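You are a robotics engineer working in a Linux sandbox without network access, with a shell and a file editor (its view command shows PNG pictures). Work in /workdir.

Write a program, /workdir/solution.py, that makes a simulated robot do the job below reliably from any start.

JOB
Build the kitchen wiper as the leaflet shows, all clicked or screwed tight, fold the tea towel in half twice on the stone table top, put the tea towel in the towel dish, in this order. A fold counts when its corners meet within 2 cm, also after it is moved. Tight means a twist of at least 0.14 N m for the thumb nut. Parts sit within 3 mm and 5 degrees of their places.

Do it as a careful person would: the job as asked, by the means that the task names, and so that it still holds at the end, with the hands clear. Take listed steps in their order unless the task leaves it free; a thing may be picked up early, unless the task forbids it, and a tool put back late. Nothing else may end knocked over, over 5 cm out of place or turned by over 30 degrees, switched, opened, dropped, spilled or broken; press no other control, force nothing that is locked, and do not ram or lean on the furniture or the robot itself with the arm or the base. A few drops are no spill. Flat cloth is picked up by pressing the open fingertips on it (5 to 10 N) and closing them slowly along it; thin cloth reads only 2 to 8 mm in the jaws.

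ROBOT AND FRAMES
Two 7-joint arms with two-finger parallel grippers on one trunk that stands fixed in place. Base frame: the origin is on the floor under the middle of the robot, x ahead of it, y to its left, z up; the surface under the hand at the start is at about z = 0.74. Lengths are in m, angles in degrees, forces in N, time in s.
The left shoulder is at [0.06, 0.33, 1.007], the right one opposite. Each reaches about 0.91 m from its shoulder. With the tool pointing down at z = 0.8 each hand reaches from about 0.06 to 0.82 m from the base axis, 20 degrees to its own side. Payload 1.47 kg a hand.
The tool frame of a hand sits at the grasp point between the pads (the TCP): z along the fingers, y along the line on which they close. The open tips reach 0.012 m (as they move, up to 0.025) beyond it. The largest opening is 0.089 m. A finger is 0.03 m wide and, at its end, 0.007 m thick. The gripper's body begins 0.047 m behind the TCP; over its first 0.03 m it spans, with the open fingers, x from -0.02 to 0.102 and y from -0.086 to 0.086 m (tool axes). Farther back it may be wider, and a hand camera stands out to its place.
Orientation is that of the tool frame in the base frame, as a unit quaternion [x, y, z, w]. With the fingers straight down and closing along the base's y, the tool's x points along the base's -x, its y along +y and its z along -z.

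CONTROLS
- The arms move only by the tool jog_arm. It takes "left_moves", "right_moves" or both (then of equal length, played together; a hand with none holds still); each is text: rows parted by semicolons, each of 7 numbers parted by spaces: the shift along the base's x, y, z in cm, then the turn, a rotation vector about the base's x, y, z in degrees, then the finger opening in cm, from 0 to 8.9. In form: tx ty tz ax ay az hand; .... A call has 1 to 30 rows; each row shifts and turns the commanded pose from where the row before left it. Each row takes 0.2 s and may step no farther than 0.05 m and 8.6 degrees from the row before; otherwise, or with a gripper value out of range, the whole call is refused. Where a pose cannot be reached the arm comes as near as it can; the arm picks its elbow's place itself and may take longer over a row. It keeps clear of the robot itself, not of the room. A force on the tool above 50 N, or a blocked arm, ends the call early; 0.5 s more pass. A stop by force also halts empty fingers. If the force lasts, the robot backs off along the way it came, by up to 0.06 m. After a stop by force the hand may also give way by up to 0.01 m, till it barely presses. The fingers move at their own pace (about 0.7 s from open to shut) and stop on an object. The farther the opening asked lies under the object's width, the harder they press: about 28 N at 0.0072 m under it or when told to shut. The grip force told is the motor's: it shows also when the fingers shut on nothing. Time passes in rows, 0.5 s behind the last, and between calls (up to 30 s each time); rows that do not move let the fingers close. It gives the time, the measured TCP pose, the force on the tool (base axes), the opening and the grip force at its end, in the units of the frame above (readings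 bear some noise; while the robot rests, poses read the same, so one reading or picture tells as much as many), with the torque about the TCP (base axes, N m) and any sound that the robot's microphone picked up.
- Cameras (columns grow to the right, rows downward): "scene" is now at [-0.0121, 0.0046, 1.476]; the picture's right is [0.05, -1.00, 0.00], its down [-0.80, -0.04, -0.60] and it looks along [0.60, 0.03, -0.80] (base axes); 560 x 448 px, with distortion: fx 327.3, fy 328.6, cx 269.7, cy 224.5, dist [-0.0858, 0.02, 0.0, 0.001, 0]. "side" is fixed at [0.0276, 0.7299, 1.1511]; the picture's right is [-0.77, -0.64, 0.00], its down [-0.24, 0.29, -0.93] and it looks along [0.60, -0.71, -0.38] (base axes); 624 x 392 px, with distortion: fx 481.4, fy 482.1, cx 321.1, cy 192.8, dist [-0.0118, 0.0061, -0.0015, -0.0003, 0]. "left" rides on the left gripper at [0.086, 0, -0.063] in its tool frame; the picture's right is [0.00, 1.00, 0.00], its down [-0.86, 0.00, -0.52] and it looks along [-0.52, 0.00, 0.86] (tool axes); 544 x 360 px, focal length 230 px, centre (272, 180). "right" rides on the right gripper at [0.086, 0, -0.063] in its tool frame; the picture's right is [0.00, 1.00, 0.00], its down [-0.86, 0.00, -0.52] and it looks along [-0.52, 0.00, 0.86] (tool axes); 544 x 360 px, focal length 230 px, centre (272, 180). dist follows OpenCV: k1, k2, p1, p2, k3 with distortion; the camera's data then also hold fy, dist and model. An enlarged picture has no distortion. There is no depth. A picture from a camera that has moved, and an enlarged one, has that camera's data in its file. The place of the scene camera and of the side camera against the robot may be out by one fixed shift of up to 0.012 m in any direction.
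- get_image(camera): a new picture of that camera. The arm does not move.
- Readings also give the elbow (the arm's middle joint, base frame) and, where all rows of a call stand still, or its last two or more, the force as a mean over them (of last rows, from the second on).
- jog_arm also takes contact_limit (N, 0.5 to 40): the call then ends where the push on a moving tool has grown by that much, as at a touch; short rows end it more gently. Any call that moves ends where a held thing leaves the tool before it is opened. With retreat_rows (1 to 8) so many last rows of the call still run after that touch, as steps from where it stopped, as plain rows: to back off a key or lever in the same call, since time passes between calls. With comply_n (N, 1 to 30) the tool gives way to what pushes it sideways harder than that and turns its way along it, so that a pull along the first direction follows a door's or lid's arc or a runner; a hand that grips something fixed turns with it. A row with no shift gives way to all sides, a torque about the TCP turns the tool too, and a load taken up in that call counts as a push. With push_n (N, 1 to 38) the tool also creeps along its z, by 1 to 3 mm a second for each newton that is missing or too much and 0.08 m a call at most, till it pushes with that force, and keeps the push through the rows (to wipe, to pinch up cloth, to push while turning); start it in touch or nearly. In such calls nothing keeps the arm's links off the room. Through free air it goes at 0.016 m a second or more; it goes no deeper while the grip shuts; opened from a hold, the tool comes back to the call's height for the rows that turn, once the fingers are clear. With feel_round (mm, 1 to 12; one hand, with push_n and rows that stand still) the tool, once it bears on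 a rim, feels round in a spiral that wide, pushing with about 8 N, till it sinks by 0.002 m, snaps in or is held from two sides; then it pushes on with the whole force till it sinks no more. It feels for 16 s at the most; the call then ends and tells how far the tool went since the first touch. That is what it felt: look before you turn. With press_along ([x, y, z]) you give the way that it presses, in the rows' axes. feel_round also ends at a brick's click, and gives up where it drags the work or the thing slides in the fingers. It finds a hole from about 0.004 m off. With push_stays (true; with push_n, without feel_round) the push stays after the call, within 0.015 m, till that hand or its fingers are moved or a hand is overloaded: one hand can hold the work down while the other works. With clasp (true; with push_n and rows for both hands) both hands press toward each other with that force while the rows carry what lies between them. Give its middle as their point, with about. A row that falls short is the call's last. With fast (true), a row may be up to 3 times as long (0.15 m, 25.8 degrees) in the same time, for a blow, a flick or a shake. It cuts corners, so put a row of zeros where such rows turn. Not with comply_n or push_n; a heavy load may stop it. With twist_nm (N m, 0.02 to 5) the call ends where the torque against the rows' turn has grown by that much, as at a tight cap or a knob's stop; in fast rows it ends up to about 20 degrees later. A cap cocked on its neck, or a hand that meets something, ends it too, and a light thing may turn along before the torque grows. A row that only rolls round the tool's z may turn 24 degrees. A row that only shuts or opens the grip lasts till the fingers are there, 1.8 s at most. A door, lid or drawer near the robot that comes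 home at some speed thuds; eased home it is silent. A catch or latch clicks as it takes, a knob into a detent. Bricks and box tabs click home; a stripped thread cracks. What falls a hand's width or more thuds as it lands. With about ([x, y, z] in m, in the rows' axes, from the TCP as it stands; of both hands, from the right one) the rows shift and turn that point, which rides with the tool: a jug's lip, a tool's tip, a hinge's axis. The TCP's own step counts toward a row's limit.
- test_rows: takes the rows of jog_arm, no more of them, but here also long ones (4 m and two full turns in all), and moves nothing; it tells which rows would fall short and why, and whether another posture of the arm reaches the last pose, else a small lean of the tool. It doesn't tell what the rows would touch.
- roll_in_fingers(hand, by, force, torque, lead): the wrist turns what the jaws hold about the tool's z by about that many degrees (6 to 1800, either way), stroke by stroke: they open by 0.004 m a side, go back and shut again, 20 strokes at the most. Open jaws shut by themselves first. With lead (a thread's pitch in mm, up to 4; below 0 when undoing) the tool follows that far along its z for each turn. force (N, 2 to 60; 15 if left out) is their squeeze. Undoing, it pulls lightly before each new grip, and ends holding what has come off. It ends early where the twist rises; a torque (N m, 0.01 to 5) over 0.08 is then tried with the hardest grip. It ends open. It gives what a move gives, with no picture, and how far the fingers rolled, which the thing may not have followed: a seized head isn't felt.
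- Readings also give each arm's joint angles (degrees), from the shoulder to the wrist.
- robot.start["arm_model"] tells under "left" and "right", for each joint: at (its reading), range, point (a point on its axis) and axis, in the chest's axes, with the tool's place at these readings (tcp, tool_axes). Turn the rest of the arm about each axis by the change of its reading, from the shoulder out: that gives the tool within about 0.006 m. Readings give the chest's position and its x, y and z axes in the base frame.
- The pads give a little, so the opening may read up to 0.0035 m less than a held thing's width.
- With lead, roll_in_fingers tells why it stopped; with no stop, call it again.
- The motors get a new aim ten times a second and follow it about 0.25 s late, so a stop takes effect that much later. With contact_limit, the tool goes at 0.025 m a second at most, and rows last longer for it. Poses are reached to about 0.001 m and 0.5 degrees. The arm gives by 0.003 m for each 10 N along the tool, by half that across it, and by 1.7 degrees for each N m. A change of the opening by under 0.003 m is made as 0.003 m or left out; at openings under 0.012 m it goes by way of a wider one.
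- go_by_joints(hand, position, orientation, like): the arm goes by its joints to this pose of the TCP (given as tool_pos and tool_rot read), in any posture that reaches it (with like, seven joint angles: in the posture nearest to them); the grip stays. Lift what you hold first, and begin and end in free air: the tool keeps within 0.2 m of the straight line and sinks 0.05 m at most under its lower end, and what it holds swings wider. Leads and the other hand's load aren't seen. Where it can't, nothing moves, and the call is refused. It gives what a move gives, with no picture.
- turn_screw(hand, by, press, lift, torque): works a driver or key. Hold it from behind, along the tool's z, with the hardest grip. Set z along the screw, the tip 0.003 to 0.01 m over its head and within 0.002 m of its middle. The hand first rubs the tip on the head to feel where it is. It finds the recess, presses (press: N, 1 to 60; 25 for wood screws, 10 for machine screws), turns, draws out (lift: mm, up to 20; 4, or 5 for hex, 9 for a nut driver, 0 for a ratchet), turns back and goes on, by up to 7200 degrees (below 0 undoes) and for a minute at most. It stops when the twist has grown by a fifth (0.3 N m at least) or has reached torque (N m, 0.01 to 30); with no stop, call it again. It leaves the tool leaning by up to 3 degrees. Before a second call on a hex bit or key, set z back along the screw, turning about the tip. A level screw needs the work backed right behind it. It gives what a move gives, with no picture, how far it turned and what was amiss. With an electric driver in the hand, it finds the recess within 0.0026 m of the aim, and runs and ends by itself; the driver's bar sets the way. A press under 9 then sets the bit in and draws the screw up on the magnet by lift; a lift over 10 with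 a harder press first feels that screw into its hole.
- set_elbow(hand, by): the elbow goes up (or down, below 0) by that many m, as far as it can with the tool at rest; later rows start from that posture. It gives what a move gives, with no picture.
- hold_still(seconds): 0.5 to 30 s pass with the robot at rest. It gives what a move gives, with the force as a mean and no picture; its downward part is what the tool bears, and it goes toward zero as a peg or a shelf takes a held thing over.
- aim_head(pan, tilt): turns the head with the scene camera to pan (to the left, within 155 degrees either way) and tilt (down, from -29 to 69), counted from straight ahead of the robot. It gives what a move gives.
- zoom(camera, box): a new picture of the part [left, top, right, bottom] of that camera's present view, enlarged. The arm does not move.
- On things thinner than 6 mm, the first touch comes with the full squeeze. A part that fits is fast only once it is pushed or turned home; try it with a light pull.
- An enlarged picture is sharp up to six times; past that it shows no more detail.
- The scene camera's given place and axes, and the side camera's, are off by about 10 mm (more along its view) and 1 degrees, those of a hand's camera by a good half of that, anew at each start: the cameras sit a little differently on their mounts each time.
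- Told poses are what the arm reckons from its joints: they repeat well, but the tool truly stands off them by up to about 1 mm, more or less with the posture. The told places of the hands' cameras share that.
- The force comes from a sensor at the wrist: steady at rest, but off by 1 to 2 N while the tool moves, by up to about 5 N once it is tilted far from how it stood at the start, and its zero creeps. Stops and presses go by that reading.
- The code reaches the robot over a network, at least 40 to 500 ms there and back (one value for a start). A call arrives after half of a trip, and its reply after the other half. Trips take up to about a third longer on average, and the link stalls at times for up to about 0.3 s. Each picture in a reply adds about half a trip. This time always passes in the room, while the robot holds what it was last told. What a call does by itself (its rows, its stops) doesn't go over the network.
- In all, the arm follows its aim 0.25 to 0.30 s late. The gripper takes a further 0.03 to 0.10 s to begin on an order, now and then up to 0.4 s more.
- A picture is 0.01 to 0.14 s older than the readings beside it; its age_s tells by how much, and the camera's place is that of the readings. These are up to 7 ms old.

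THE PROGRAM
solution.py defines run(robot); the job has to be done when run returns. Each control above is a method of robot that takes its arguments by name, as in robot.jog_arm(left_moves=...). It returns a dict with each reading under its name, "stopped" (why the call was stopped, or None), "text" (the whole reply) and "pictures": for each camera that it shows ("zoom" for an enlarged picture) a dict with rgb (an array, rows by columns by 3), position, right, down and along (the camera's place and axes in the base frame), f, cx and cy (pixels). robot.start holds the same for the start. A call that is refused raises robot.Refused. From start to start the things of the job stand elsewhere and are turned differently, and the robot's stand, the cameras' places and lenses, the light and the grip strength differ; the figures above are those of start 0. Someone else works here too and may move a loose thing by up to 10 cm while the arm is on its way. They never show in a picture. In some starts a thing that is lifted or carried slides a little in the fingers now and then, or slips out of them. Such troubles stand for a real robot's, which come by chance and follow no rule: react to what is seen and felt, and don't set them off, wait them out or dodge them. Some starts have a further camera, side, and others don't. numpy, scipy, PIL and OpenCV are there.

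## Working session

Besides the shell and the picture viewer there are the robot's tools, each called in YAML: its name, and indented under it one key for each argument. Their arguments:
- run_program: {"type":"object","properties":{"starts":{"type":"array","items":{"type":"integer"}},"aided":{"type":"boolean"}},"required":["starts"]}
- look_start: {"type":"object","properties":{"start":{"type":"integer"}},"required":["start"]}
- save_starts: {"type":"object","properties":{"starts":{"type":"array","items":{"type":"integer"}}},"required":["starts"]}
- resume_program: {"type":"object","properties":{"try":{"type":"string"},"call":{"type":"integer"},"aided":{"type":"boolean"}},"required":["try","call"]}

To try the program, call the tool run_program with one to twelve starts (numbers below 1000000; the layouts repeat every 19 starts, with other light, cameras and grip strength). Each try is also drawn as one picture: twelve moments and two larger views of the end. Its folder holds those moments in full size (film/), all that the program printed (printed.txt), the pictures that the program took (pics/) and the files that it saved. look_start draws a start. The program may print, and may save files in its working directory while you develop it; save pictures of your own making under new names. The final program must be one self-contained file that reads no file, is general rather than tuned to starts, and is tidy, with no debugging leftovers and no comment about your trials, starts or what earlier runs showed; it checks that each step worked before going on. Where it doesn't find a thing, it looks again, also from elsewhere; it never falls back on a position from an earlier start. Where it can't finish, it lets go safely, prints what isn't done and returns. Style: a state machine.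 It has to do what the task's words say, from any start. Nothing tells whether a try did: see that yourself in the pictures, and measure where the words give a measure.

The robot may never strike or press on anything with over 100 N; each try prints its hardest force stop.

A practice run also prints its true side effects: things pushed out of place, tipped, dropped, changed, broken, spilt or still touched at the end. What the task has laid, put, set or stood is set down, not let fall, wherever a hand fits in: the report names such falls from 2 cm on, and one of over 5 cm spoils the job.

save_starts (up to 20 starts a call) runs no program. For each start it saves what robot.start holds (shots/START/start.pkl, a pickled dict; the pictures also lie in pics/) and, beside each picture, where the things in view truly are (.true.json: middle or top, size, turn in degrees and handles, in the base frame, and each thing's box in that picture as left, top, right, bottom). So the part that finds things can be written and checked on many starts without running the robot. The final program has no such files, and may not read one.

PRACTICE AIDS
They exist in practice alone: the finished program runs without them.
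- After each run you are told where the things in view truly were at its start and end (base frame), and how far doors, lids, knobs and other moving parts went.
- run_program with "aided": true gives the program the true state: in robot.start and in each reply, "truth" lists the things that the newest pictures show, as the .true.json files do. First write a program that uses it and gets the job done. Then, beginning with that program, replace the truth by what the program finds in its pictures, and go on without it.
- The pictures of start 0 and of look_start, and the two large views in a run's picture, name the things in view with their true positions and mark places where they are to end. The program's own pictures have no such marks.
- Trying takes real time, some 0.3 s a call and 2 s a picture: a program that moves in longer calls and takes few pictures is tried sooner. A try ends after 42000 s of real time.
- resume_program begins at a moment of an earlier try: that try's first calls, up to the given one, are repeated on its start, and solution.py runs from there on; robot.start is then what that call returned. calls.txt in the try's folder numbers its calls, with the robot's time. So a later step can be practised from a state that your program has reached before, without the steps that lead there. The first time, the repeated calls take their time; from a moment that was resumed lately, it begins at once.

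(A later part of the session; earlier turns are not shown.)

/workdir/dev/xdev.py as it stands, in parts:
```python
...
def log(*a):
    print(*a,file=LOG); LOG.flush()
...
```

run_program:
  starts: [57,60,63,64,65,66,68,69,71,72,73,75]
  aided: true

```text
start 57: the program ran to its end; ended at 2153 s after 1214 calls; force stops 0; side effects: none; picture: runs/069_start57/film.png
truly, at the start (base frame, m): wiper head middle [0.528, 0.066, 0.757], turned -94.0 degrees; rubber strip middle [0.434, 0.007, 0.746], turned -94.0 degrees; clamp bar middle [0.619, 0.106, 0.744], turned -87.0 degrees; wiper handle middle [0.509, 0.285, 0.754], turned -90.0 degrees; black button middle [0.369, 0.381, 0.745], turned -173.0 degrees; black button middle [0.664, 0.275, 0.745], turned 106.0 degrees; black button middle [0.707, 0.175, 0.745], turned 51.0 degrees; black button middle [0.523, 0.363, 0.745], turned 169.0 degrees; thumb nut middle [0.752, 0.057, 0.746], turned -149.0 degrees; thumb nut middle [0.64, 0.366, 0.746], turned -103.0 degrees; grip pad middle [0.424, 0.201, 0.745], turned 94.0 degrees; grip pad middle [0.356, 0.295, 0.745], turned 170.0 degrees; hanging eyelet middle [0.541, 0.407, 0.749], turned 43.0 degrees; tea towel middle [0.564, -0.167, 0.753], its own corners [[0.527, -0.095, 0.741], [0.486, -0.145, 0.741], [0.627, -0.311, 0.741], [0.654, -0.108, 0.741]], 36% lying open; stone table top top [0.69, -0.05, 0.74], turned -90.0 degrees; towel dish top [0.526, -0.503, 0.744], turned -99.0 degrees
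truly, at the end (base frame, m): wiper head middle [0.475, 0.385, 0.757], turned -1.0 degrees; rubber strip middle [0.475, 0.382, 0.753], turned -1.0 degrees; clamp bar middle [0.476, 0.385, 0.755], turned -1.0 degrees; wiper handle middle [0.475, 0.48, 0.755], turned 0.0 degrees; black button middle [0.407, 0.386, 0.765], turned -74.0 degrees; black button middle [0.367, 0.387, 0.765], turned -135.0 degrees; black button middle [0.583, 0.384, 0.765], turned 160.0 degrees; black button middle [0.543, 0.384, 0.765], turned -103.0 degrees; thumb nut middle [0.499, 0.385, 0.77], turned -48.0 degrees; thumb nut middle [0.451, 0.386, 0.77], turned 13.0 degrees; grip pad middle [0.475, 0.524, 0.769], turned -158.0 degrees; grip pad middle [0.475, 0.488, 0.769], turned -90.0 degrees; hanging eyelet middle [0.475, 0.572, 0.756], turned 127.0 degrees; tea towel middle [0.534, 0.034, 0.748], its own corners [[0.418, 0.055, 0.756], [0.44, 0.076, 0.741], [0.556, -0.055, 0.741], [0.558, -0.093, 0.742]], 45% lying open; stone table top top [0.69, -0.05, 0.74], turned -90.0 degrees; towel dish top [0.526, -0.503, 0.744], turned -99.0 degrees
TMAX
Not done: the first fold, the second fold, putting the tea towel in its dish.

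start 60: the program ran to its end; ended at 2311 s after 1333 calls; force stops 0; side effects: none; picture: runs/069_start60/film.png
truly, at the start (base frame, m): wiper head middle [0.421, 0.115, 0.757], turned -90.0 degrees; rubber strip middle [0.361, 0.15, 0.746], turned -90.0 degrees; clamp bar middle [0.574, 0.152, 0.744], turned -82.0 degrees; wiper handle middle [0.456, 0.377, 0.754], turned -86.0 degrees; black button middle [0.368, 0.477, 0.745], turned 75.0 degrees; black button middle [0.509, 0.242, 0.745], turned -174.0 degrees; black button middle [0.687, 0.379, 0.745], turned 129.0 degrees; black button middle [0.308, 0.106, 0.745], turned 1.0 degrees; thumb nut middle [0.638, 0.428, 0.746], turned 131.0 degrees; thumb nut middle [0.637, 0.216, 0.746], turned -91.0 degrees; grip pad middle [0.708, 0.172, 0.745], turned 66.0 degrees; grip pad middle [0.476, 0.072, 0.745], turned 89.0 degrees; hanging eyelet middle [0.56, 0.54, 0.749], turned -153.0 degrees; tea towel middle [0.55, -0.116, 0.755], its own corners [[0.525, -0.025, 0.741], [0.486, -0.098, 0.741], [0.62, -0.236, 0.741], [0.649, -0.071, 0.741]], 37% lying open; stone table top top [0.64, 0.0, 0.74], turned -90.0 degrees; towel dish top [0.527, -0.444, 0.744], turned -98.0 degrees
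truly, at the end (base frame, m): wiper head middle [0.442, 0.43, 0.757], turned -15.0 degrees; rubber strip middle [0.441, 0.426, 0.753], turned -15.0 degrees; clamp bar middle [0.441, 0.429, 0.755], turned -15.0 degrees; wiper handle middle [0.466, 0.52, 0.755], turned -15.0 degrees; black button middle [0.337, 0.457, 0.765], turned 110.0 degrees; black button middle [0.508, 0.412, 0.765], turned -119.0 degrees; black button middle [0.546, 0.402, 0.765], turned 163.0 degrees; black button middle [0.376, 0.447, 0.765], turned 96.0 degrees; thumb nut middle [0.465, 0.423, 0.77], turned 132.0 degrees; thumb nut middle [0.419, 0.436, 0.77], turned -31.0 degrees; grip pad middle [0.477, 0.563, 0.769], turned 70.0 degrees; grip pad middle [0.468, 0.528, 0.769], turned 140.0 degrees; hanging eyelet middle [0.489, 0.609, 0.756], turned -141.0 degrees; tea towel middle [0.545, 0.021, 0.751], its own corners [[0.502, 0.012, 0.741], [0.495, 0.071, 0.743], [0.553, -0.1, 0.758], [0.549, -0.126, 0.741]], 38% lying open; stone table top top [0.64, 0.0, 0.74], turned -90.0 degrees; towel dish top [0.527, -0.444, 0.744], turned -98.0 degrees
Setback in TAKE_PART: the fingers met something on their way to the clamp bar.
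Setback in LIFT_TOWEL_OUT: the fingers met something on their way to the towel.
Setback in SPREAD_TOWEL: the right hand did not pinch up the towel.
TMAX
Not done: the first fold, the second fold, putting the tea towel in its dish.

start 63: the program ran to its end; ended at 2359 s after 1240 calls; force stops 0; side effects: none; picture: runs/069_start63/film.png
truly, at the start (base frame, m): wiper head middle [0.381, 0.098, 0.757], turned 94.0 degrees; rubber strip middle [0.311, 0.15, 0.746], turned -90.0 degrees; clamp bar middle [0.536, 0.048, 0.744], turned 89.0 degrees; wiper handle middle [0.462, 0.379, 0.754], turned -92.0 degrees; black button middle [0.578, 0.269, 0.745], turned -177.0 degrees; black button middle [0.315, 0.471, 0.745], turned 37.0 degrees; black button middle [0.312, 0.308, 0.745], turned 93.0 degrees; black button middle [0.659, 0.348, 0.745], turned -73.0 degrees; thumb nut middle [0.661, 0.491, 0.746], turned 47.0 degrees; thumb nut middle [0.298, 0.386, 0.746], turned -62.0 degrees; grip pad middle [0.251, 0.221, 0.745], turned -22.0 degrees; grip pad middle [0.521, 0.231, 0.745], turned 87.0 degrees; hanging eyelet middle [0.622, 0.299, 0.749], turned 33.0 degrees; tea towel middle [0.495, -0.135, 0.755], its own corners [[0.447, -0.034, 0.741], [0.415, -0.105, 0.741], [0.559, -0.286, 0.741], [0.616, -0.106, 0.741]], 41% lying open; stone table top top [0.59, 0.0, 0.74], turned -90.0 degrees; towel dish top [0.483, -0.445, 0.744], turned -84.0 degrees
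truly, at the end (base frame, m): wiper head middle [0.39, 0.431, 0.757], turned 165.0 degrees; rubber strip middle [0.389, 0.427, 0.753], turned -15.0 degrees; clamp bar middle [0.39, 0.432, 0.755], turned 165.0 degrees; wiper handle middle [0.415, 0.522, 0.755], turned -15.0 degrees; black button middle [0.455, 0.413, 0.765], turned -142.0 degrees; black button middle [0.494, 0.403, 0.765], turned 32.0 degrees; black button middle [0.324, 0.449, 0.765], turned 149.0 degrees; black button middle [0.286, 0.46, 0.765], turned -58.0 degrees; thumb nut middle [0.413, 0.425, 0.77], turned 2.0 degrees; thumb nut middle [0.367, 0.437, 0.77], turned -34.0 degrees; grip pad middle [0.427, 0.565, 0.769], turned 38.0 degrees; grip pad middle [0.417, 0.53, 0.769], turned 142.0 degrees; hanging eyelet middle [0.439, 0.611, 0.756], turned 82.0 degrees; tea towel middle [0.495, -0.051, 0.752], its own corners [[0.385, 0.073, 0.741], [0.469, 0.053, 0.741], [0.568, -0.035, 0.741], [0.457, -0.044, 0.741]], 29% lying open; stone table top top [0.59, 0.0, 0.74], turned -90.0 degrees; towel dish top [0.483, -0.445, 0.744], turned -84.0 degrees
TMAX
Not done: the first fold, the second fold, putting the tea towel in its dish.

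start 64: the program ran to its end; ended at 2414 s after 1312 calls; force stops 0; side effects: none; picture: runs/069_start64/film.png
truly, at the start (base frame, m): wiper head middle [0.52, -0.029, 0.757], turned -94.0 degrees; rubber strip middle [0.443, -0.21, 0.746], turned -87.0 degrees; clamp bar middle [0.647, -0.012, 0.744], turned 82.0 degrees; wiper handle middle [0.562, 0.199, 0.754], turned -71.0 degrees; black button middle [0.751, 0.202, 0.745], turned 143.0 degrees; black button middle [0.7, 0.334, 0.745], turned -82.0 degrees; black button middle [0.74, 0.166, 0.745], turned 11.0 degrees; black button middle [0.35, 0.061, 0.745], turned 160.0 degrees; thumb nut middle [0.395, 0.18, 0.746], turned -156.0 degrees; thumb nut middle [0.725, 0.29, 0.746], turned 53.0 degrees; grip pad middle [0.412, 0.096, 0.745], turned 39.0 degrees; grip pad middle [0.745, -0.141, 0.745], turned -175.0 degrees; hanging eyelet middle [0.73, 0.051, 0.749], turned -124.0 degrees; tea towel middle [0.595, -0.285, 0.755], its own corners [[0.547, -0.184, 0.741], [0.515, -0.255, 0.741], [0.659, -0.436, 0.741], [0.716, -0.257, 0.741]], 41% lying open; stone table top top [0.69, -0.15, 0.74], turned -90.0 degrees; towel dish top [0.607, -0.598, 0.744], turned -81.0 degrees
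truly, at the end (base frame, m): wiper head middle [0.551, 0.37, 0.757], turned -90.0 degrees; rubber strip middle [0.547, 0.371, 0.753], turned -90.0 degrees; clamp bar middle [0.551, 0.371, 0.755], turned 90.0 degrees; wiper handle middle [0.644, 0.37, 0.755], turned -90.0 degrees; black button middle [0.551, 0.478, 0.766], turned -147.0 degrees; black button middle [0.551, 0.302, 0.765], turned -93.0 degrees; black button middle [0.551, 0.262, 0.765], turned -50.0 degrees; black button middle [0.551, 0.438, 0.765], turned -148.0 degrees; thumb nut middle [0.551, 0.394, 0.77], turned -53.0 degrees; thumb nut middle [0.551, 0.346, 0.77], turned 53.0 degrees; grip pad middle [0.652, 0.37, 0.769], turned 69.0 degrees; grip pad middle [0.688, 0.37, 0.769], turned -144.0 degrees; hanging eyelet middle [0.736, 0.37, 0.756], turned -110.0 degrees; tea towel middle [0.552, 0.049, 0.754], its own corners [[0.49, -0.091, 0.741], [0.517, -0.02, 0.744], [0.449, 0.095, 0.749], [0.493, 0.042, 0.741]], 33% lying open; stone table top top [0.69, -0.15, 0.74], turned -90.0 degrees; towel dish top [0.607, -0.598, 0.744], turned -81.0 degrees
Setback in LIFT_TOWEL_OUT: the fingers met something on their way to the towel.
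TMAX
Not done: the first fold, the second fold, putting the tea towel in its dish.

start 65: the program ran to its end; ended at 2347 s after 1421 calls; force stops 0; side effects: none; picture: runs/069_start65/film.png
truly, at the start (base frame, m): wiper head middle [0.48, 0.143, 0.757], turned -89.0 degrees; rubber strip middle [0.402, 0.177, 0.746], turned -92.0 degrees; clamp bar middle [0.687, 0.152, 0.744], turned 92.0 degrees; wiper handle middle [0.51, 0.399, 0.754], turned -84.0 degrees; black button middle [0.683, 0.49, 0.745], turned -168.0 degrees; black button middle [0.574, 0.176, 0.745], turned 87.0 degrees; black button middle [0.567, 0.588, 0.745], turned -33.0 degrees; black button middle [0.737, 0.389, 0.745], turned 56.0 degrees; thumb nut middle [0.63, 0.481, 0.746], turned 169.0 degrees; thumb nut middle [0.779, 0.116, 0.746], turned -171.0 degrees; grip pad middle [0.737, 0.434, 0.745], turned 96.0 degrees; grip pad middle [0.613, 0.042, 0.745], turned -41.0 degrees; hanging eyelet middle [0.687, 0.37, 0.749], turned -77.0 degrees; tea towel middle [0.595, -0.085, 0.755], its own corners [[0.547, 0.016, 0.741], [0.515, -0.055, 0.741], [0.659, -0.236, 0.741], [0.716, -0.056, 0.741]], 41% lying open; stone table top top [0.69, 0.05, 0.74], turned -90.0 degrees; towel dish top [0.633, -0.375, 0.744], turned -99.0 degrees
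truly, at the end (base frame, m): wiper head middle [0.565, 0.475, 0.757], turned -45.0 degrees; rubber strip middle [0.562, 0.473, 0.753], turned -46.0 degrees; clamp bar middle [0.565, 0.475, 0.755], turned 135.0 degrees; wiper handle middle [0.632, 0.541, 0.755], turned -45.0 degrees; black button middle [0.489, 0.552, 0.765], turned -143.0 degrees; black button middle [0.517, 0.524, 0.765], turned 131.0 degrees; black button middle [0.64, 0.399, 0.765], turned -48.0 degrees; black button middle [0.612, 0.427, 0.765], turned 40.0 degrees; thumb nut middle [0.548, 0.493, 0.77], turned -174.0 degrees; thumb nut middle [0.581, 0.458, 0.77], turned -159.0 degrees; grip pad middle [0.663, 0.572, 0.769], turned 71.0 degrees; grip pad middle [0.637, 0.547, 0.769], turned 7.0 degrees; hanging eyelet middle [0.697, 0.606, 0.756], turned -54.0 degrees; tea towel middle [0.544, 0.0, 0.747], its own corners [[0.402, 0.029, 0.745], [0.485, 0.065, 0.75], [0.52, -0.145, 0.752], [0.525, -0.165, 0.741]], 47% lying open; stone table top top [0.69, 0.05, 0.74], turned -90.0 degrees; towel dish top [0.633, -0.375, 0.744], turned -99.0 degrees
TMAX
Not done: the first fold, the second fold, putting the tea towel in its dish.

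start 66: the program ran to its end; ended at 2237 s after 1305 calls; force stops 0; side effects: none; picture: runs/069_start66/film.png
truly, at the start (base frame, m): wiper head middle [0.526, -0.05, 0.757], turned -93.0 degrees; rubber strip middle [0.461, 0.0, 0.746], turned -90.0 degrees; clamp bar middle [0.763, -0.115, 0.744], turned 22.0 degrees; wiper handle middle [0.52, 0.289, 0.754], turned 19.0 degrees; black button middle [0.421, 0.147, 0.745], turned 153.0 degrees; black button middle [0.415, 0.192, 0.745], turned 102.0 degrees; black button middle [0.601, -0.056, 0.745], turned 106.0 degrees; black button middle [0.637, 0.082, 0.745], turned -97.0 degrees; thumb nut middle [0.741, 0.029, 0.746], turned 137.0 degrees; thumb nut middle [0.398, 0.056, 0.746], turned -14.0 degrees; grip pad middle [0.701, 0.247, 0.745], turned 154.0 degrees; grip pad middle [0.641, -0.012, 0.745], turned 147.0 degrees; hanging eyelet middle [0.761, 0.23, 0.749], turned 116.0 degrees; tea towel middle [0.645, -0.285, 0.755], its own corners [[0.597, -0.184, 0.741], [0.565, -0.255, 0.741], [0.709, -0.436, 0.741], [0.766, -0.257, 0.741]], 41% lying open; stone table top top [0.74, -0.15, 0.74], turned -90.0 degrees; towel dish top [0.63, -0.602, 0.744], turned -74.0 degrees
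truly, at the end (base frame, m): wiper head middle [0.522, 0.281, 0.757], turned 0.0 degrees; rubber strip middle [0.523, 0.277, 0.753], turned 0.0 degrees; clamp bar middle [0.522, 0.281, 0.755], turned 0.0 degrees; wiper handle middle [0.523, 0.374, 0.755], turned 0.0 degrees; black button middle [0.59, 0.281, 0.765], turned -117.0 degrees; black button middle [0.454, 0.281, 0.765], turned -157.0 degrees; black button middle [0.63, 0.281, 0.765], turned -164.0 degrees; black button middle [0.414, 0.281, 0.765], turned 13.0 degrees; thumb nut middle [0.546, 0.281, 0.77], turned -153.0 degrees; thumb nut middle [0.498, 0.281, 0.77], turned 103.0 degrees; grip pad middle [0.523, 0.382, 0.769], turned -135.0 degrees; grip pad middle [0.523, 0.418, 0.769], turned -120.0 degrees; hanging eyelet middle [0.523, 0.466, 0.756], turned 133.0 degrees; tea towel middle [0.571, 0.032, 0.747], its own corners [[0.56, -0.113, 0.741], [0.592, -0.142, 0.744], [0.413, 0.09, 0.743], [0.498, 0.052, 0.741]], 48% lying open; stone table top top [0.74, -0.15, 0.74], turned -90.0 degrees
Setback in LAY_PART_DOWN: the clamp bar slipped out of the fingers.
TMAX
Not done: the first fold, the second fold, putting the tea towel in its dish.

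start 68: the program ran to its end; ended at 2033 s after 1261 calls; force stops 0; side effects: none; picture: runs/069_start68/film.png
truly, at the start (base frame, m): wiper head middle [0.376, 0.017, 0.757], turned -92.0 degrees; rubber strip middle [0.296, 0.163, 0.746], turned -101.0 degrees; clamp bar middle [0.604, 0.166, 0.744], turned -65.0 degrees; wiper handle middle [0.409, 0.383, 0.754], turned -101.0 degrees; black button middle [0.472, 0.532, 0.745], turned -167.0 degrees; black button middle [0.414, 0.467, 0.745], turned -115.0 degrees; black button middle [0.511, 0.061, 0.745], turned -73.0 degrees; black button middle [0.492, 0.16, 0.745], turned -23.0 degrees; thumb nut middle [0.636, 0.345, 0.746], turned -17.0 degrees; thumb nut middle [0.599, 0.395, 0.746], turned 157.0 degrees; grip pad middle [0.46, -0.01, 0.745], turned -85.0 degrees; grip pad middle [0.466, 0.115, 0.745], turned -112.0 degrees; hanging eyelet middle [0.39, 0.168, 0.749], turned 163.0 degrees; tea towel middle [0.507, -0.131, 0.755], its own corners [[0.47, -0.039, 0.741], [0.431, -0.129, 0.744], [0.569, -0.274, 0.741], [0.628, -0.093, 0.741]], 38% lying open; stone table top top [0.59, 0.0, 0.74], turned -90.0 degrees; towel dish top [0.476, -0.46, 0.744], turned -110.0 degrees
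truly, at the end (base frame, m): wiper head middle [0.496, 0.532, 0.757], turned 45.0 degrees; rubber strip middle [0.493, 0.535, 0.753], turned -135.0 degrees; clamp bar middle [0.495, 0.531, 0.755], turned 45.0 degrees; wiper handle middle [0.563, 0.467, 0.755], turned -135.0 degrees; black button middle [0.42, 0.456, 0.765], turned -81.0 degrees; black button middle [0.572, 0.609, 0.765], turned -50.0 degrees; black button middle [0.544, 0.58, 0.765], turned 53.0 degrees; black button middle [0.448, 0.484, 0.765], turned 102.0 degrees; thumb nut middle [0.513, 0.549, 0.77], turned 24.0 degrees; thumb nut middle [0.479, 0.515, 0.77], turned 177.0 degrees; grip pad middle [0.568, 0.461, 0.769], turned -40.0 degrees; grip pad middle [0.594, 0.436, 0.769], turned -77.0 degrees; hanging eyelet middle [0.628, 0.402, 0.756], turned -172.0 degrees; tea towel middle [0.548, -0.011, 0.743], its own corners [[0.438, -0.183, 0.741], [0.555, -0.174, 0.753], [0.564, 0.162, 0.746], [0.456, 0.172, 0.743]], 71% lying open; stone table top top [0.59, 0.0, 0.74], turned -90.0 degrees; towel dish top [0.476, -0.46, 0.744], turned -110.0 degrees
Setback in TAKE_PART: the fingers missed the rubber strip.
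Setback in FOLD_CROSSWISE: the fingers caught only the upper layer of the towel.
TMAX
Not done: the first fold, the second fold, putting the tea towel in its dish.

start 69: the program ran to its end; ended at 2096 s after 1217 calls; force stops 0; side effects: none; picture: runs/069_start69/film.png
truly, at the start (base frame, m): wiper head middle [0.472, -0.028, 0.757], turned -91.0 degrees; rubber strip middle [0.385, -0.005, 0.746], turned -87.0 degrees; clamp bar middle [0.578, 0.091, 0.744], turned -97.0 degrees; wiper handle middle [0.505, 0.287, 0.754], turned -87.0 degrees; black button middle [0.535, 0.357, 0.745], turned 157.0 degrees; black button middle [0.457, 0.438, 0.745], turned 96.0 degrees; black button middle [0.365, 0.194, 0.745], turned -179.0 degrees; black button middle [0.441, 0.4, 0.745], turned 10.0 degrees; thumb nut middle [0.765, 0.315, 0.746], turned -172.0 degrees; thumb nut middle [0.54, 0.397, 0.746], turned -106.0 degrees; grip pad middle [0.667, 0.0, 0.745], turned 113.0 degrees; grip pad middle [0.731, 0.224, 0.745], turned -150.0 degrees; hanging eyelet middle [0.665, 0.274, 0.749], turned 126.0 degrees; tea towel middle [0.583, -0.149, 0.756], its own corners [[0.557, -0.076, 0.741], [0.534, -0.114, 0.769], [0.641, -0.301, 0.741], [0.683, -0.105, 0.741]], 37% lying open; stone table top top [0.69, -0.05, 0.74], turned -90.0 degrees; towel dish top [0.555, -0.493, 0.744], turned -86.0 degrees
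truly, at the end (base frame, m): wiper head middle [0.474, 0.387, 0.757], turned 0.0 degrees; rubber strip middle [0.474, 0.382, 0.753], turned 0.0 degrees; clamp bar middle [0.474, 0.387, 0.755], turned 0.0 degrees; wiper handle middle [0.475, 0.48, 0.755], turned 0.0 degrees; black button middle [0.542, 0.387, 0.765], turned -163.0 degrees; black button middle [0.582, 0.387, 0.765], turned 126.0 degrees; black button middle [0.406, 0.387, 0.765], turned -99.0 degrees; black button middle [0.366, 0.387, 0.765], turned 60.0 degrees; thumb nut middle [0.498, 0.387, 0.77], turned -100.0 degrees; thumb nut middle [0.45, 0.387, 0.77], turned -60.0 degrees; grip pad middle [0.475, 0.488, 0.769], turned -168.0 degrees; grip pad middle [0.475, 0.524, 0.769], turned -90.0 degrees; hanging eyelet middle [0.475, 0.572, 0.756], turned -161.0 degrees; tea towel middle [0.503, -0.067, 0.751], its own corners [[0.498, -0.167, 0.741], [0.634, -0.077, 0.745], [0.499, -0.076, 0.748], [0.546, -0.054, 0.753]], 28% lying open; stone table top top [0.69, -0.05, 0.74], turned -90.0 degrees; towel dish top [0.555, -0.493, 0.744], turned -86.0 degrees
Setback in FIT_PART: the grip pad does not sit well in the fingers.
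Setback in FOLD_LENGTHWISE: the right hand did not get where it was sent.
Setback in SPREAD_TOWEL: the right hand lost the towel.
TMAX
Not done: the first fold, the second fold, putting the tea towel in its dish.

start 71: the program ran to its end; ended at 787 s after 463 calls; force stops 0; side effects: none; picture: runs/069_start71/film.png
truly, at the start (base frame, m): wiper head middle [0.782, 0.277, 0.757], turned -88.0 degrees; rubber strip middle [0.465, 0.025, 0.746], turned 105.0 degrees; clamp bar middle [0.723, 0.192, 0.744], turned -90.0 degrees; wiper handle middle [0.591, 0.414, 0.754], turned -81.0 degrees; black button middle [0.625, 0.271, 0.745], turned 41.0 degrees; black button middle [0.422, 0.289, 0.745], turned 121.0 degrees; black button middle [0.679, 0.501, 0.745], turned -62.0 degrees; black button middle [0.666, 0.099, 0.745], turned -141.0 degrees; thumb nut middle [0.569, 0.546, 0.746], turned 12.0 degrees; thumb nut middle [0.63, 0.199, 0.746], turned -63.0 degrees; grip pad middle [0.525, 0.201, 0.745], turned -157.0 degrees; grip pad middle [0.575, 0.278, 0.745], turned -162.0 degrees; hanging eyelet middle [0.51, 0.271, 0.749], turned -108.0 degrees; tea towel middle [0.645, -0.085, 0.755], its own corners [[0.597, 0.016, 0.741], [0.565, -0.055, 0.741], [0.709, -0.236, 0.741], [0.766, -0.057, 0.741]], 41% lying open; stone table top top [0.74, 0.05, 0.74], turned -90.0 degrees; towel dish top [0.616, -0.408, 0.744], turned -95.0 degrees
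truly, at the end (base frame, m): wiper head middle [0.437, 0.446, 0.757], turned -90.0 degrees; rubber strip middle [0.433, 0.446, 0.753], turned -91.0 degrees; clamp bar middle [0.437, 0.446, 0.755], turned -91.0 degrees; wiper handle middle [0.53, 0.446, 0.755], turned -90.0 degrees; black button middle [0.436, 0.378, 0.765], turned 50.0 degrees; black button middle [0.437, 0.514, 0.765], turned -151.0 degrees; black button middle [0.437, 0.554, 0.765], turned -53.0 degrees; black button middle [0.436, 0.338, 0.765], turned -122.0 degrees; thumb nut middle [0.437, 0.47, 0.77], turned 2.0 degrees; thumb nut middle [0.473, 0.293, 0.75], turned -19.0 degrees; grip pad middle [0.525, 0.201, 0.745], turned -157.0 degrees; grip pad middle [0.575, 0.278, 0.745], turned -162.0 degrees; hanging eyelet middle [0.51, 0.271, 0.749], turned -108.0 degrees; tea towel middle [0.645, -0.085, 0.755], its own corners [[0.597, 0.016, 0.741], [0.565, -0.055, 0.741], [0.709, -0.236, 0.741], [0.766, -0.057, 0.741]], 41% lying open; stone table top top [0.74, 0.05, 0.74], turned -90.0 degrees; towel dish top [0.616, -0.408, 0.744], turned -95.0 degrees
Setback in FIT_PART: the thumb nut slipped out of the fingers.
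Setback in FIT_PART: the thumb nut does not sit well in the fingers.
Setback in FIT_PART: the thumb nut does not sit well in the fingers.
Setback in FIT_PART: the thumb nut does not sit well in the fingers.
Setback in TAKE_PART: the fingers missed the thumb nut.
Setback in TAKE_PART: the thumb nut is no longer where it was.
Setback in TAKE_PART: the thumb nut is no longer where it was.
Not done: fitting the thumb nut, fitting the grip pad, fitting the grip pad, fitting the hanging eyelet, the first fold, the second fold, putting the tea towel in its dish.

start 72: the program ran to its end; ended at 2300 s after 1420 calls; force stops 0; side effects: none; picture: runs/069_start72/film.png
truly, at the start (base frame, m): wiper head middle [0.697, 0.095, 0.757], turned 99.0 degrees; rubber strip middle [0.371, 0.091, 0.746], turned -99.0 degrees; clamp bar middle [0.576, 0.107, 0.744], turned -86.0 degrees; wiper handle middle [0.459, 0.368, 0.754], turned -81.0 degrees; black button middle [0.315, 0.318, 0.745], turned -3.0 degrees; black button middle [0.357, 0.273, 0.745], turned 80.0 degrees; black button middle [0.686, 0.329, 0.745], turned -122.0 degrees; black button middle [0.451, 0.449, 0.745], turned -37.0 degrees; thumb nut middle [0.721, 0.253, 0.746], turned 43.0 degrees; thumb nut middle [0.611, 0.485, 0.746], turned 117.0 degrees; grip pad middle [0.506, 0.207, 0.745], turned 86.0 degrees; grip pad middle [0.467, 0.0, 0.745], turned 9.0 degrees; hanging eyelet middle [0.608, 0.271, 0.749], turned -113.0 degrees; tea towel middle [0.555, -0.108, 0.754], its own corners [[0.509, -0.024, 0.741], [0.474, -0.07, 0.741], [0.613, -0.257, 0.741], [0.673, -0.074, 0.741]], 40% lying open; stone table top top [0.64, 0.0, 0.74], turned -90.0 degrees; towel dish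 top [0.515, -0.453, 0.744], turned -107.0 degrees
truly, at the end (base frame, m): wiper head middle [0.502, 0.491, 0.757], turned 120.0 degrees; rubber strip middle [0.499, 0.489, 0.753], turned -60.0 degrees; clamp bar middle [0.502, 0.491, 0.755], turned -60.0 degrees; wiper handle middle [0.584, 0.537, 0.755], turned -60.0 degrees; black button middle [0.536, 0.432, 0.765], turned -3.0 degrees; black button middle [0.468, 0.55, 0.765], turned 110.0 degrees; black button middle [0.448, 0.584, 0.765], turned -89.0 degrees; black button middle [0.556, 0.397, 0.765], turned -57.0 degrees; thumb nut middle [0.49, 0.512, 0.77], turned 0.0 degrees; thumb nut middle [0.514, 0.47, 0.77], turned 99.0 degrees; grip pad middle [0.591, 0.541, 0.769], turned 106.0 degrees; grip pad middle [0.622, 0.559, 0.769], turned 69.0 degrees; hanging eyelet middle [0.663, 0.583, 0.756], turned -109.0 degrees; tea towel middle [0.558, 0.007, 0.751], its own corners [[0.491, 0.15, 0.741], [0.503, 0.143, 0.752], [0.489, -0.062, 0.747], [0.559, -0.001, 0.744]], 30% lying open; stone table top top [0.64, 0.0, 0.74], turned -90.0 degrees; towel dish top [0.515, -0.453, 0.744], turned -107.0 degrees
Setback in FIT_PART: the thumb nut slipped out of the fingers.
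TMAX
Not done: the first fold, the second fold, putting the tea towel in its dish.

start 73: the program ran to its end; ended at 2096 s after 1367 calls; force stops 0; side effects: none; picture: runs/069_start73/film.png
truly, at the start (base frame, m): wiper head middle [0.45, 0.135, 0.757], turned -90.0 degrees; rubber strip middle [0.38, 0.081, 0.746], turned -83.0 degrees; clamp bar middle [0.63, 0.113, 0.744], turned -94.0 degrees; wiper handle middle [0.503, 0.353, 0.754], turned -90.0 degrees; black button middle [0.355, 0.54, 0.745], turned -107.0 degrees; black button middle [0.357, 0.403, 0.745], turned 57.0 degrees; black button middle [0.556, 0.456, 0.745], turned 22.0 degrees; black button middle [0.388, 0.476, 0.745], turned 69.0 degrees; thumb nut middle [0.349, 0.28, 0.746], turned 142.0 degrees; thumb nut middle [0.514, 0.075, 0.746], turned 85.0 degrees; grip pad middle [0.621, -0.039, 0.745], turned 74.0 degrees; grip pad middle [0.562, 0.107, 0.745], turned 92.0 degrees; hanging eyelet middle [0.559, 0.222, 0.749], turned 80.0 degrees; tea towel middle [0.545, -0.135, 0.755], its own corners [[0.497, -0.034, 0.741], [0.465, -0.105, 0.741], [0.609, -0.286, 0.741], [0.666, -0.107, 0.741]], 41% lying open; stone table top top [0.64, 0.0, 0.74], turned -90.0 degrees; towel dish top [0.495, -0.45, 0.744], turned -111.0 degrees
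truly, at the end (base frame, m): wiper head middle [0.562, 0.476, 0.757], turned -45.0 degrees; rubber strip middle [0.56, 0.472, 0.753], turned -45.0 degrees; clamp bar middle [0.562, 0.475, 0.755], turned -45.0 degrees; wiper handle middle [0.628, 0.542, 0.755], turned -45.0 degrees; black button middle [0.639, 0.399, 0.765], turned -132.0 degrees; black button middle [0.514, 0.523, 0.765], turned 73.0 degrees; black button middle [0.611, 0.428, 0.765], turned 16.0 degrees; black button middle [0.486, 0.552, 0.765], turned 85.0 degrees; thumb nut middle [0.579, 0.459, 0.77], turned 159.0 degrees; thumb nut middle [0.545, 0.492, 0.77], turned 145.0 degrees; grip pad middle [0.659, 0.573, 0.769], turned 128.0 degrees; grip pad middle [0.634, 0.547, 0.769], turned 138.0 degrees; hanging eyelet middle [0.693, 0.607, 0.756], turned 121.0 degrees; tea towel middle [0.532, -0.024, 0.743], its own corners [[0.653, 0.15, 0.741], [0.434, 0.127, 0.776], [0.411, -0.204, 0.745], [0.591, -0.116, 0.741]], 91% lying open; stone table top top [0.64, 0.0, 0.74], turned -90.0 degrees; towel dish top [0.495, -0.45, 0.744], turned -111.0 degrees
Setback in SPREAD_TOWEL: the left hand did not pinch up the towel.
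Setback in LIFT_TOWEL_OUT: no hand can get at the tea towel.
Setback in SPREAD_TOWEL: the towel seems to have been moved.
Setback in LIFT_TOWEL_OUT: no hand can get at the tea towel.
Setback in LIFT_TOWEL_OUT: no hand can get at the tea towel.
Setback in LIFT_TOWEL_OUT: no hand can get at the tea towel.
Setback in LIFT_TOWEL_OUT: no hand can get at the tea towel.
Setback in LIFT_TOWEL_OUT: no hand can get at the tea towel.
Setback in LIFT_TOWEL_OUT: no hand can get at the tea towel.
TMAX
Not done: the first fold, the second fold, putting the tea towel in its dish.

start 75: the program ran to its end; ended at 2283 s after 1300 calls; force stops 0; side effects: none; picture: runs/069_start75/film.png
truly, at the start (base frame, m): wiper head middle [0.462, 0.137, 0.757], turned -94.0 degrees; rubber strip middle [0.362, 0.084, 0.746], turned -98.0 degrees; clamp bar middle [0.626, 0.127, 0.744], turned -95.0 degrees; wiper handle middle [0.365, 0.358, 0.754], turned 83.0 degrees; black button middle [0.534, 0.506, 0.745], turned -64.0 degrees; black button middle [0.322, 0.524, 0.745], turned -104.0 degrees; black button middle [0.703, 0.374, 0.745], turned -15.0 degrees; black button middle [0.705, 0.239, 0.745], turned -72.0 degrees; thumb nut middle [0.45, 0.553, 0.746], turned -97.0 degrees; thumb nut middle [0.445, 0.444, 0.746], turned 38.0 degrees; grip pad middle [0.376, 0.277, 0.745], turned -169.0 degrees; grip pad middle [0.69, 0.176, 0.745], turned -177.0 degrees; hanging eyelet middle [0.699, 0.306, 0.749], turned -42.0 degrees; tea towel middle [0.559, -0.119, 0.754], its own corners [[0.511, -0.022, 0.741], [0.471, -0.084, 0.741], [0.635, -0.244, 0.742], [0.639, -0.157, 0.769]], 41% lying open; stone table top top [0.64, 0.0, 0.74], turned -90.0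 degrees; towel dish top [0.569, -0.433, 0.744], turned -93.0 degrees
truly, at the end (base frame, m): wiper head middle [0.441, 0.43, 0.757], turned -15.0 degrees; rubber strip middle [0.44, 0.426, 0.753], turned -15.0 degrees; clamp bar middle [0.442, 0.43, 0.755], turned -15.0 degrees; wiper handle middle [0.466, 0.52, 0.755], turned -15.0 degrees; black button middle [0.337, 0.458, 0.765], turned -19.0 degrees; black button middle [0.546, 0.402, 0.765], turned -99.0 degrees; black button middle [0.507, 0.412, 0.765], turned 0.0 degrees; black button middle [0.376, 0.448, 0.765], turned -68.0 degrees; thumb nut middle [0.464, 0.424, 0.77], turned -99.0 degrees; thumb nut middle [0.418, 0.436, 0.77], turned 85.0 degrees; grip pad middle [0.477, 0.563, 0.769], turned -64.0 degrees; grip pad middle [0.468, 0.528, 0.769], turned -152.0 degrees; hanging eyelet middle [0.49, 0.609, 0.756], turned -30.0 degrees; tea towel middle [0.522, 0.003, 0.746], its own corners [[0.396, -0.099, 0.741], [0.466, -0.1, 0.744], [0.499, 0.175, 0.741], [0.486, -0.071, 0.753]], 40% lying open; stone table top top [0.64, 0.0, 0.74], turned -90.0 degrees; towel dish top [0.569, -0.433, 0.744], turned -93.0 degrees
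Setback in TAKE_PART: the thumb nut is no longer where it was.
Setback in EVEN_OUT_TOWEL: the right hand did not scoop up the towel.
TMAX
Not done: the first fold, the second fold, putting the tea towel in its dish.
```

```bash
cd /workdir/dev; cat > cyc.py <<'E'
import glob,re,sys,collections,numpy as np
R=collections.defaultdict(list)
for d in sorted(glob.glob(f'/workdir/runs/{sys.argv[1]}_start*')):
    out=[];last=None;v=None;cur={}
    for l in open(d+'/log.txt'):
        if l.startswith('VARIANT'): v=tuple(l.split()[1:])
        m=re.match(r'STATE (spread|smooth|fold_l|fold_c|even|stow|lift|tow)',l)
        if m:
            st=m[1]; cur={}
            if st not in('even',): out.append({'spread':'S','smooth':'m','fold_l':'F1','fold_c':'F2','stow':'STOW','lift':'LIFT','tow':'T'}[st])
        if l.startswith('SETBACK') and out: out.append('!')
        if l.startswith('FIRSTDONE'): out.append('DONE')
        if l.startswith('SCOOP'): cur['sc']=l[6:].strip()
        m=re.match(r'LAY (\w+) max (\d+).*\] (0\.\d+) ',l)
        if m:
            cur[m[1]]=int(m[2]); cur['w']=float(m[3])
            if m[1]=='landed':
                if st in('even','stow'): R[v].append((last,cur)); out.append('%s/%s:%d'%(v[0][3:],v[1][0],cur['landed']))
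                else: out.append('[%d]'%cur['landed'])
                last=cur['landed']
    print(d[-2:],' '.join(out))
for v,a in sorted(R.items()):
    g=[(l,c) for l,c in a if l<=17]
    print(v,len(g),'landed',sorted(c['landed'] for l,c in g),'w',np.round(np.percentile([c['w']*1000 for l,c in g],[0,50,100]),1))
    print('     from bad:',[(l,c['landed']) for l,c in a if l>17], '| scoop',[c['sc'] for l,c in g[:3]])
E
python3 cyc.py 069
```

```text
57 S S S m m m m F1 F2 [10] 4/4:242 LIFT S S S S m m F1 F2 [14] 28/1:21 21/4:16 4/1:33 28/4:91 LIFT S
60 S S m S S m m F1 F2 [9] 4/4:169 LIFT ! S S S S S S ! S S S S S S m m F1 F2 [9] 21/1:9 28/4:9 4/1:176 LIFT S
63 S S S m m F1 F2 [16] 28/1:15 21/4:16 4/1:48 28/4:71 21/1:126 LIFT S S S m m F1 F2 [19] 4/4:20 28/1:42 LIFT S
64 S S S m m m F1 F2 [8] 4/1:33 LIFT ! S S S S S S S S S S S S S m m m F1 F2 [12] 21/4:9 28/1:10 4/4:157 LIFT S
65 S S S m m m F1 F2 [9] 28/1:7 4/4:209 LIFT S S S S S S S S S S S S S S S S m S m m m m F1 F2 [11] 21/1:9 28/4:8 4/1:145 LIFT S
66 S S S S m S S m m F1 F2 [7] 4/4:134 LIFT S S S S S S S m m F1 F2 [16] 21/1:13 28/4:16 4/1:29 21/4:83 LIFT S
68 S S m m m F1 F2 [9] 21/4:8 4/1:235 LIFT S S m m F1 S m m F1 F2 ! S S S S S S S
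69 S S S m S m m m m F1 ! m m m F1 F2 [10] 28/4:11 21/1:12 4/4:181 LIFT S S S S S S S ! S S S
71 
72 S S S m m F1 F2 [10] 4/1:7 21/4:6 28/1:8 4/4:206 LIFT S S S S S S S S m m m m F1 F2 [15] 21/1:14 28/4:14 4/1:24 21/4:180 LIFT S
73 S S ! S S m m m F1 F2 [10] 21/1:58 4/4:68 28/1:247 LIFT ! S ! LIFT ! LIFT ! LIFT ! LIFT ! LIFT ! LIFT ! LIFT S S S S S S m S m S S S S
75 S S S S m m F1 F2 [9] 4/1:47 21/4:78 ! 4/4:103 LIFT S S S m m m m m F1 F2 [7] 21/1:7 28/4:7 4/1:45 21/4:95 LIFT S
('0.021', '1.5') 7 landed [7, 9, 9, 12, 13, 14, 58] w [2.  4.4 4.8]
     from bad: [(71, 126)] | scoop ['[-0.7 -0.9  5.3] 1.52 3.2', '[-0.3  0.4  4.4] 0.92 2.9', '[ 0.3 -0.8  4.5] 0.56 2.5']
('0.021', '4') 4 landed [6, 8, 9, 16] w [2.7 4.2 4.5]
     from bad: [(21, 16), (29, 83), (24, 180), (47, 78), (45, 95)] | scoop ['[0.3 0.4 1.4] 1.79 1.3', '[-0.4  0.5  0.9] 0.15 2.4', '[-0.7  0.3  2.2] -1.4 1.4']
('0.028', '1.5') 5 landed [7, 8, 10, 15, 21] w [4.3 4.5 4.8]
     from bad: [(20, 42), (68, 247)] | scoop ['[0.3 0.1 4.4] 1.41 2.8', '[-0.3  0.2  5.2] 0.73 2.4', '[-0.6 -1.2  4.9] 1.23 2.3']
('0.028', '4') 6 landed [7, 8, 9, 11, 14, 16] w [3.9 4.4 4.5]
     from bad: [(33, 91), (48, 71)] | scoop ['[ 0.7 -0.1  1.5] 1.99 0.8', '[-0.6  0.1  1.7] 0.97 1.2', '[0.2 0.3 1.3] 2.22 0.4']
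('0.04', '1.5') 11 landed [7, 24, 29, 33, 33, 45, 47, 48, 145, 176, 235] w [ 2.4  3.6 11.9]
     from bad: [] | scoop ['[0.  0.5 5.1] 0.93 2.2', '[-1.1 -1.   5.1] 0.6 1.9', '[-0.1 -1.2  6.3] 1.23 1.8']
('0.04', '4') 7 landed [134, 157, 169, 181, 206, 209, 242] w [11.5 12.  12.4]
     from bad: [(19, 20), (58, 68), (78, 103)] | scoop ['[0.1 0.1 1. ] -0.32 0.3', '[-0.3  0.3  0.1] -2.34 0.2', '[0.1 0.6 0.3] 0.0 0.4']
```

```bash
cd /workdir/runs; for d in 069_start*; do awk -v d=${d: -2} '/^VARIANT/{v=$2"/"$3} /^STATE (stow|even|fold_c)/{s=substr($2,1,6); w=""} /^LAY scooped/{match($0,/\] 0\.[0-9]+ /); w=substr($0,RSTART+2,RLENGTH-3)} /^LAY landed/{p=l; l=$4; f=1} /^  size/&&f{if(l<60 && v!~/0.04/ || s=="fold_c") print d,(s=="fold_c"?"F2":v),(s=="fold_c"?"":p"->")l,w,$0; f=0}' $d/log.txt; done | sed 's/\([0-9][0-9][0-9]\)\.[0-9]*/\1/g; s/  */ /g; s/size//' | paste - - | column -t -s$'\t'
```

```text
bash: column: command not found
```

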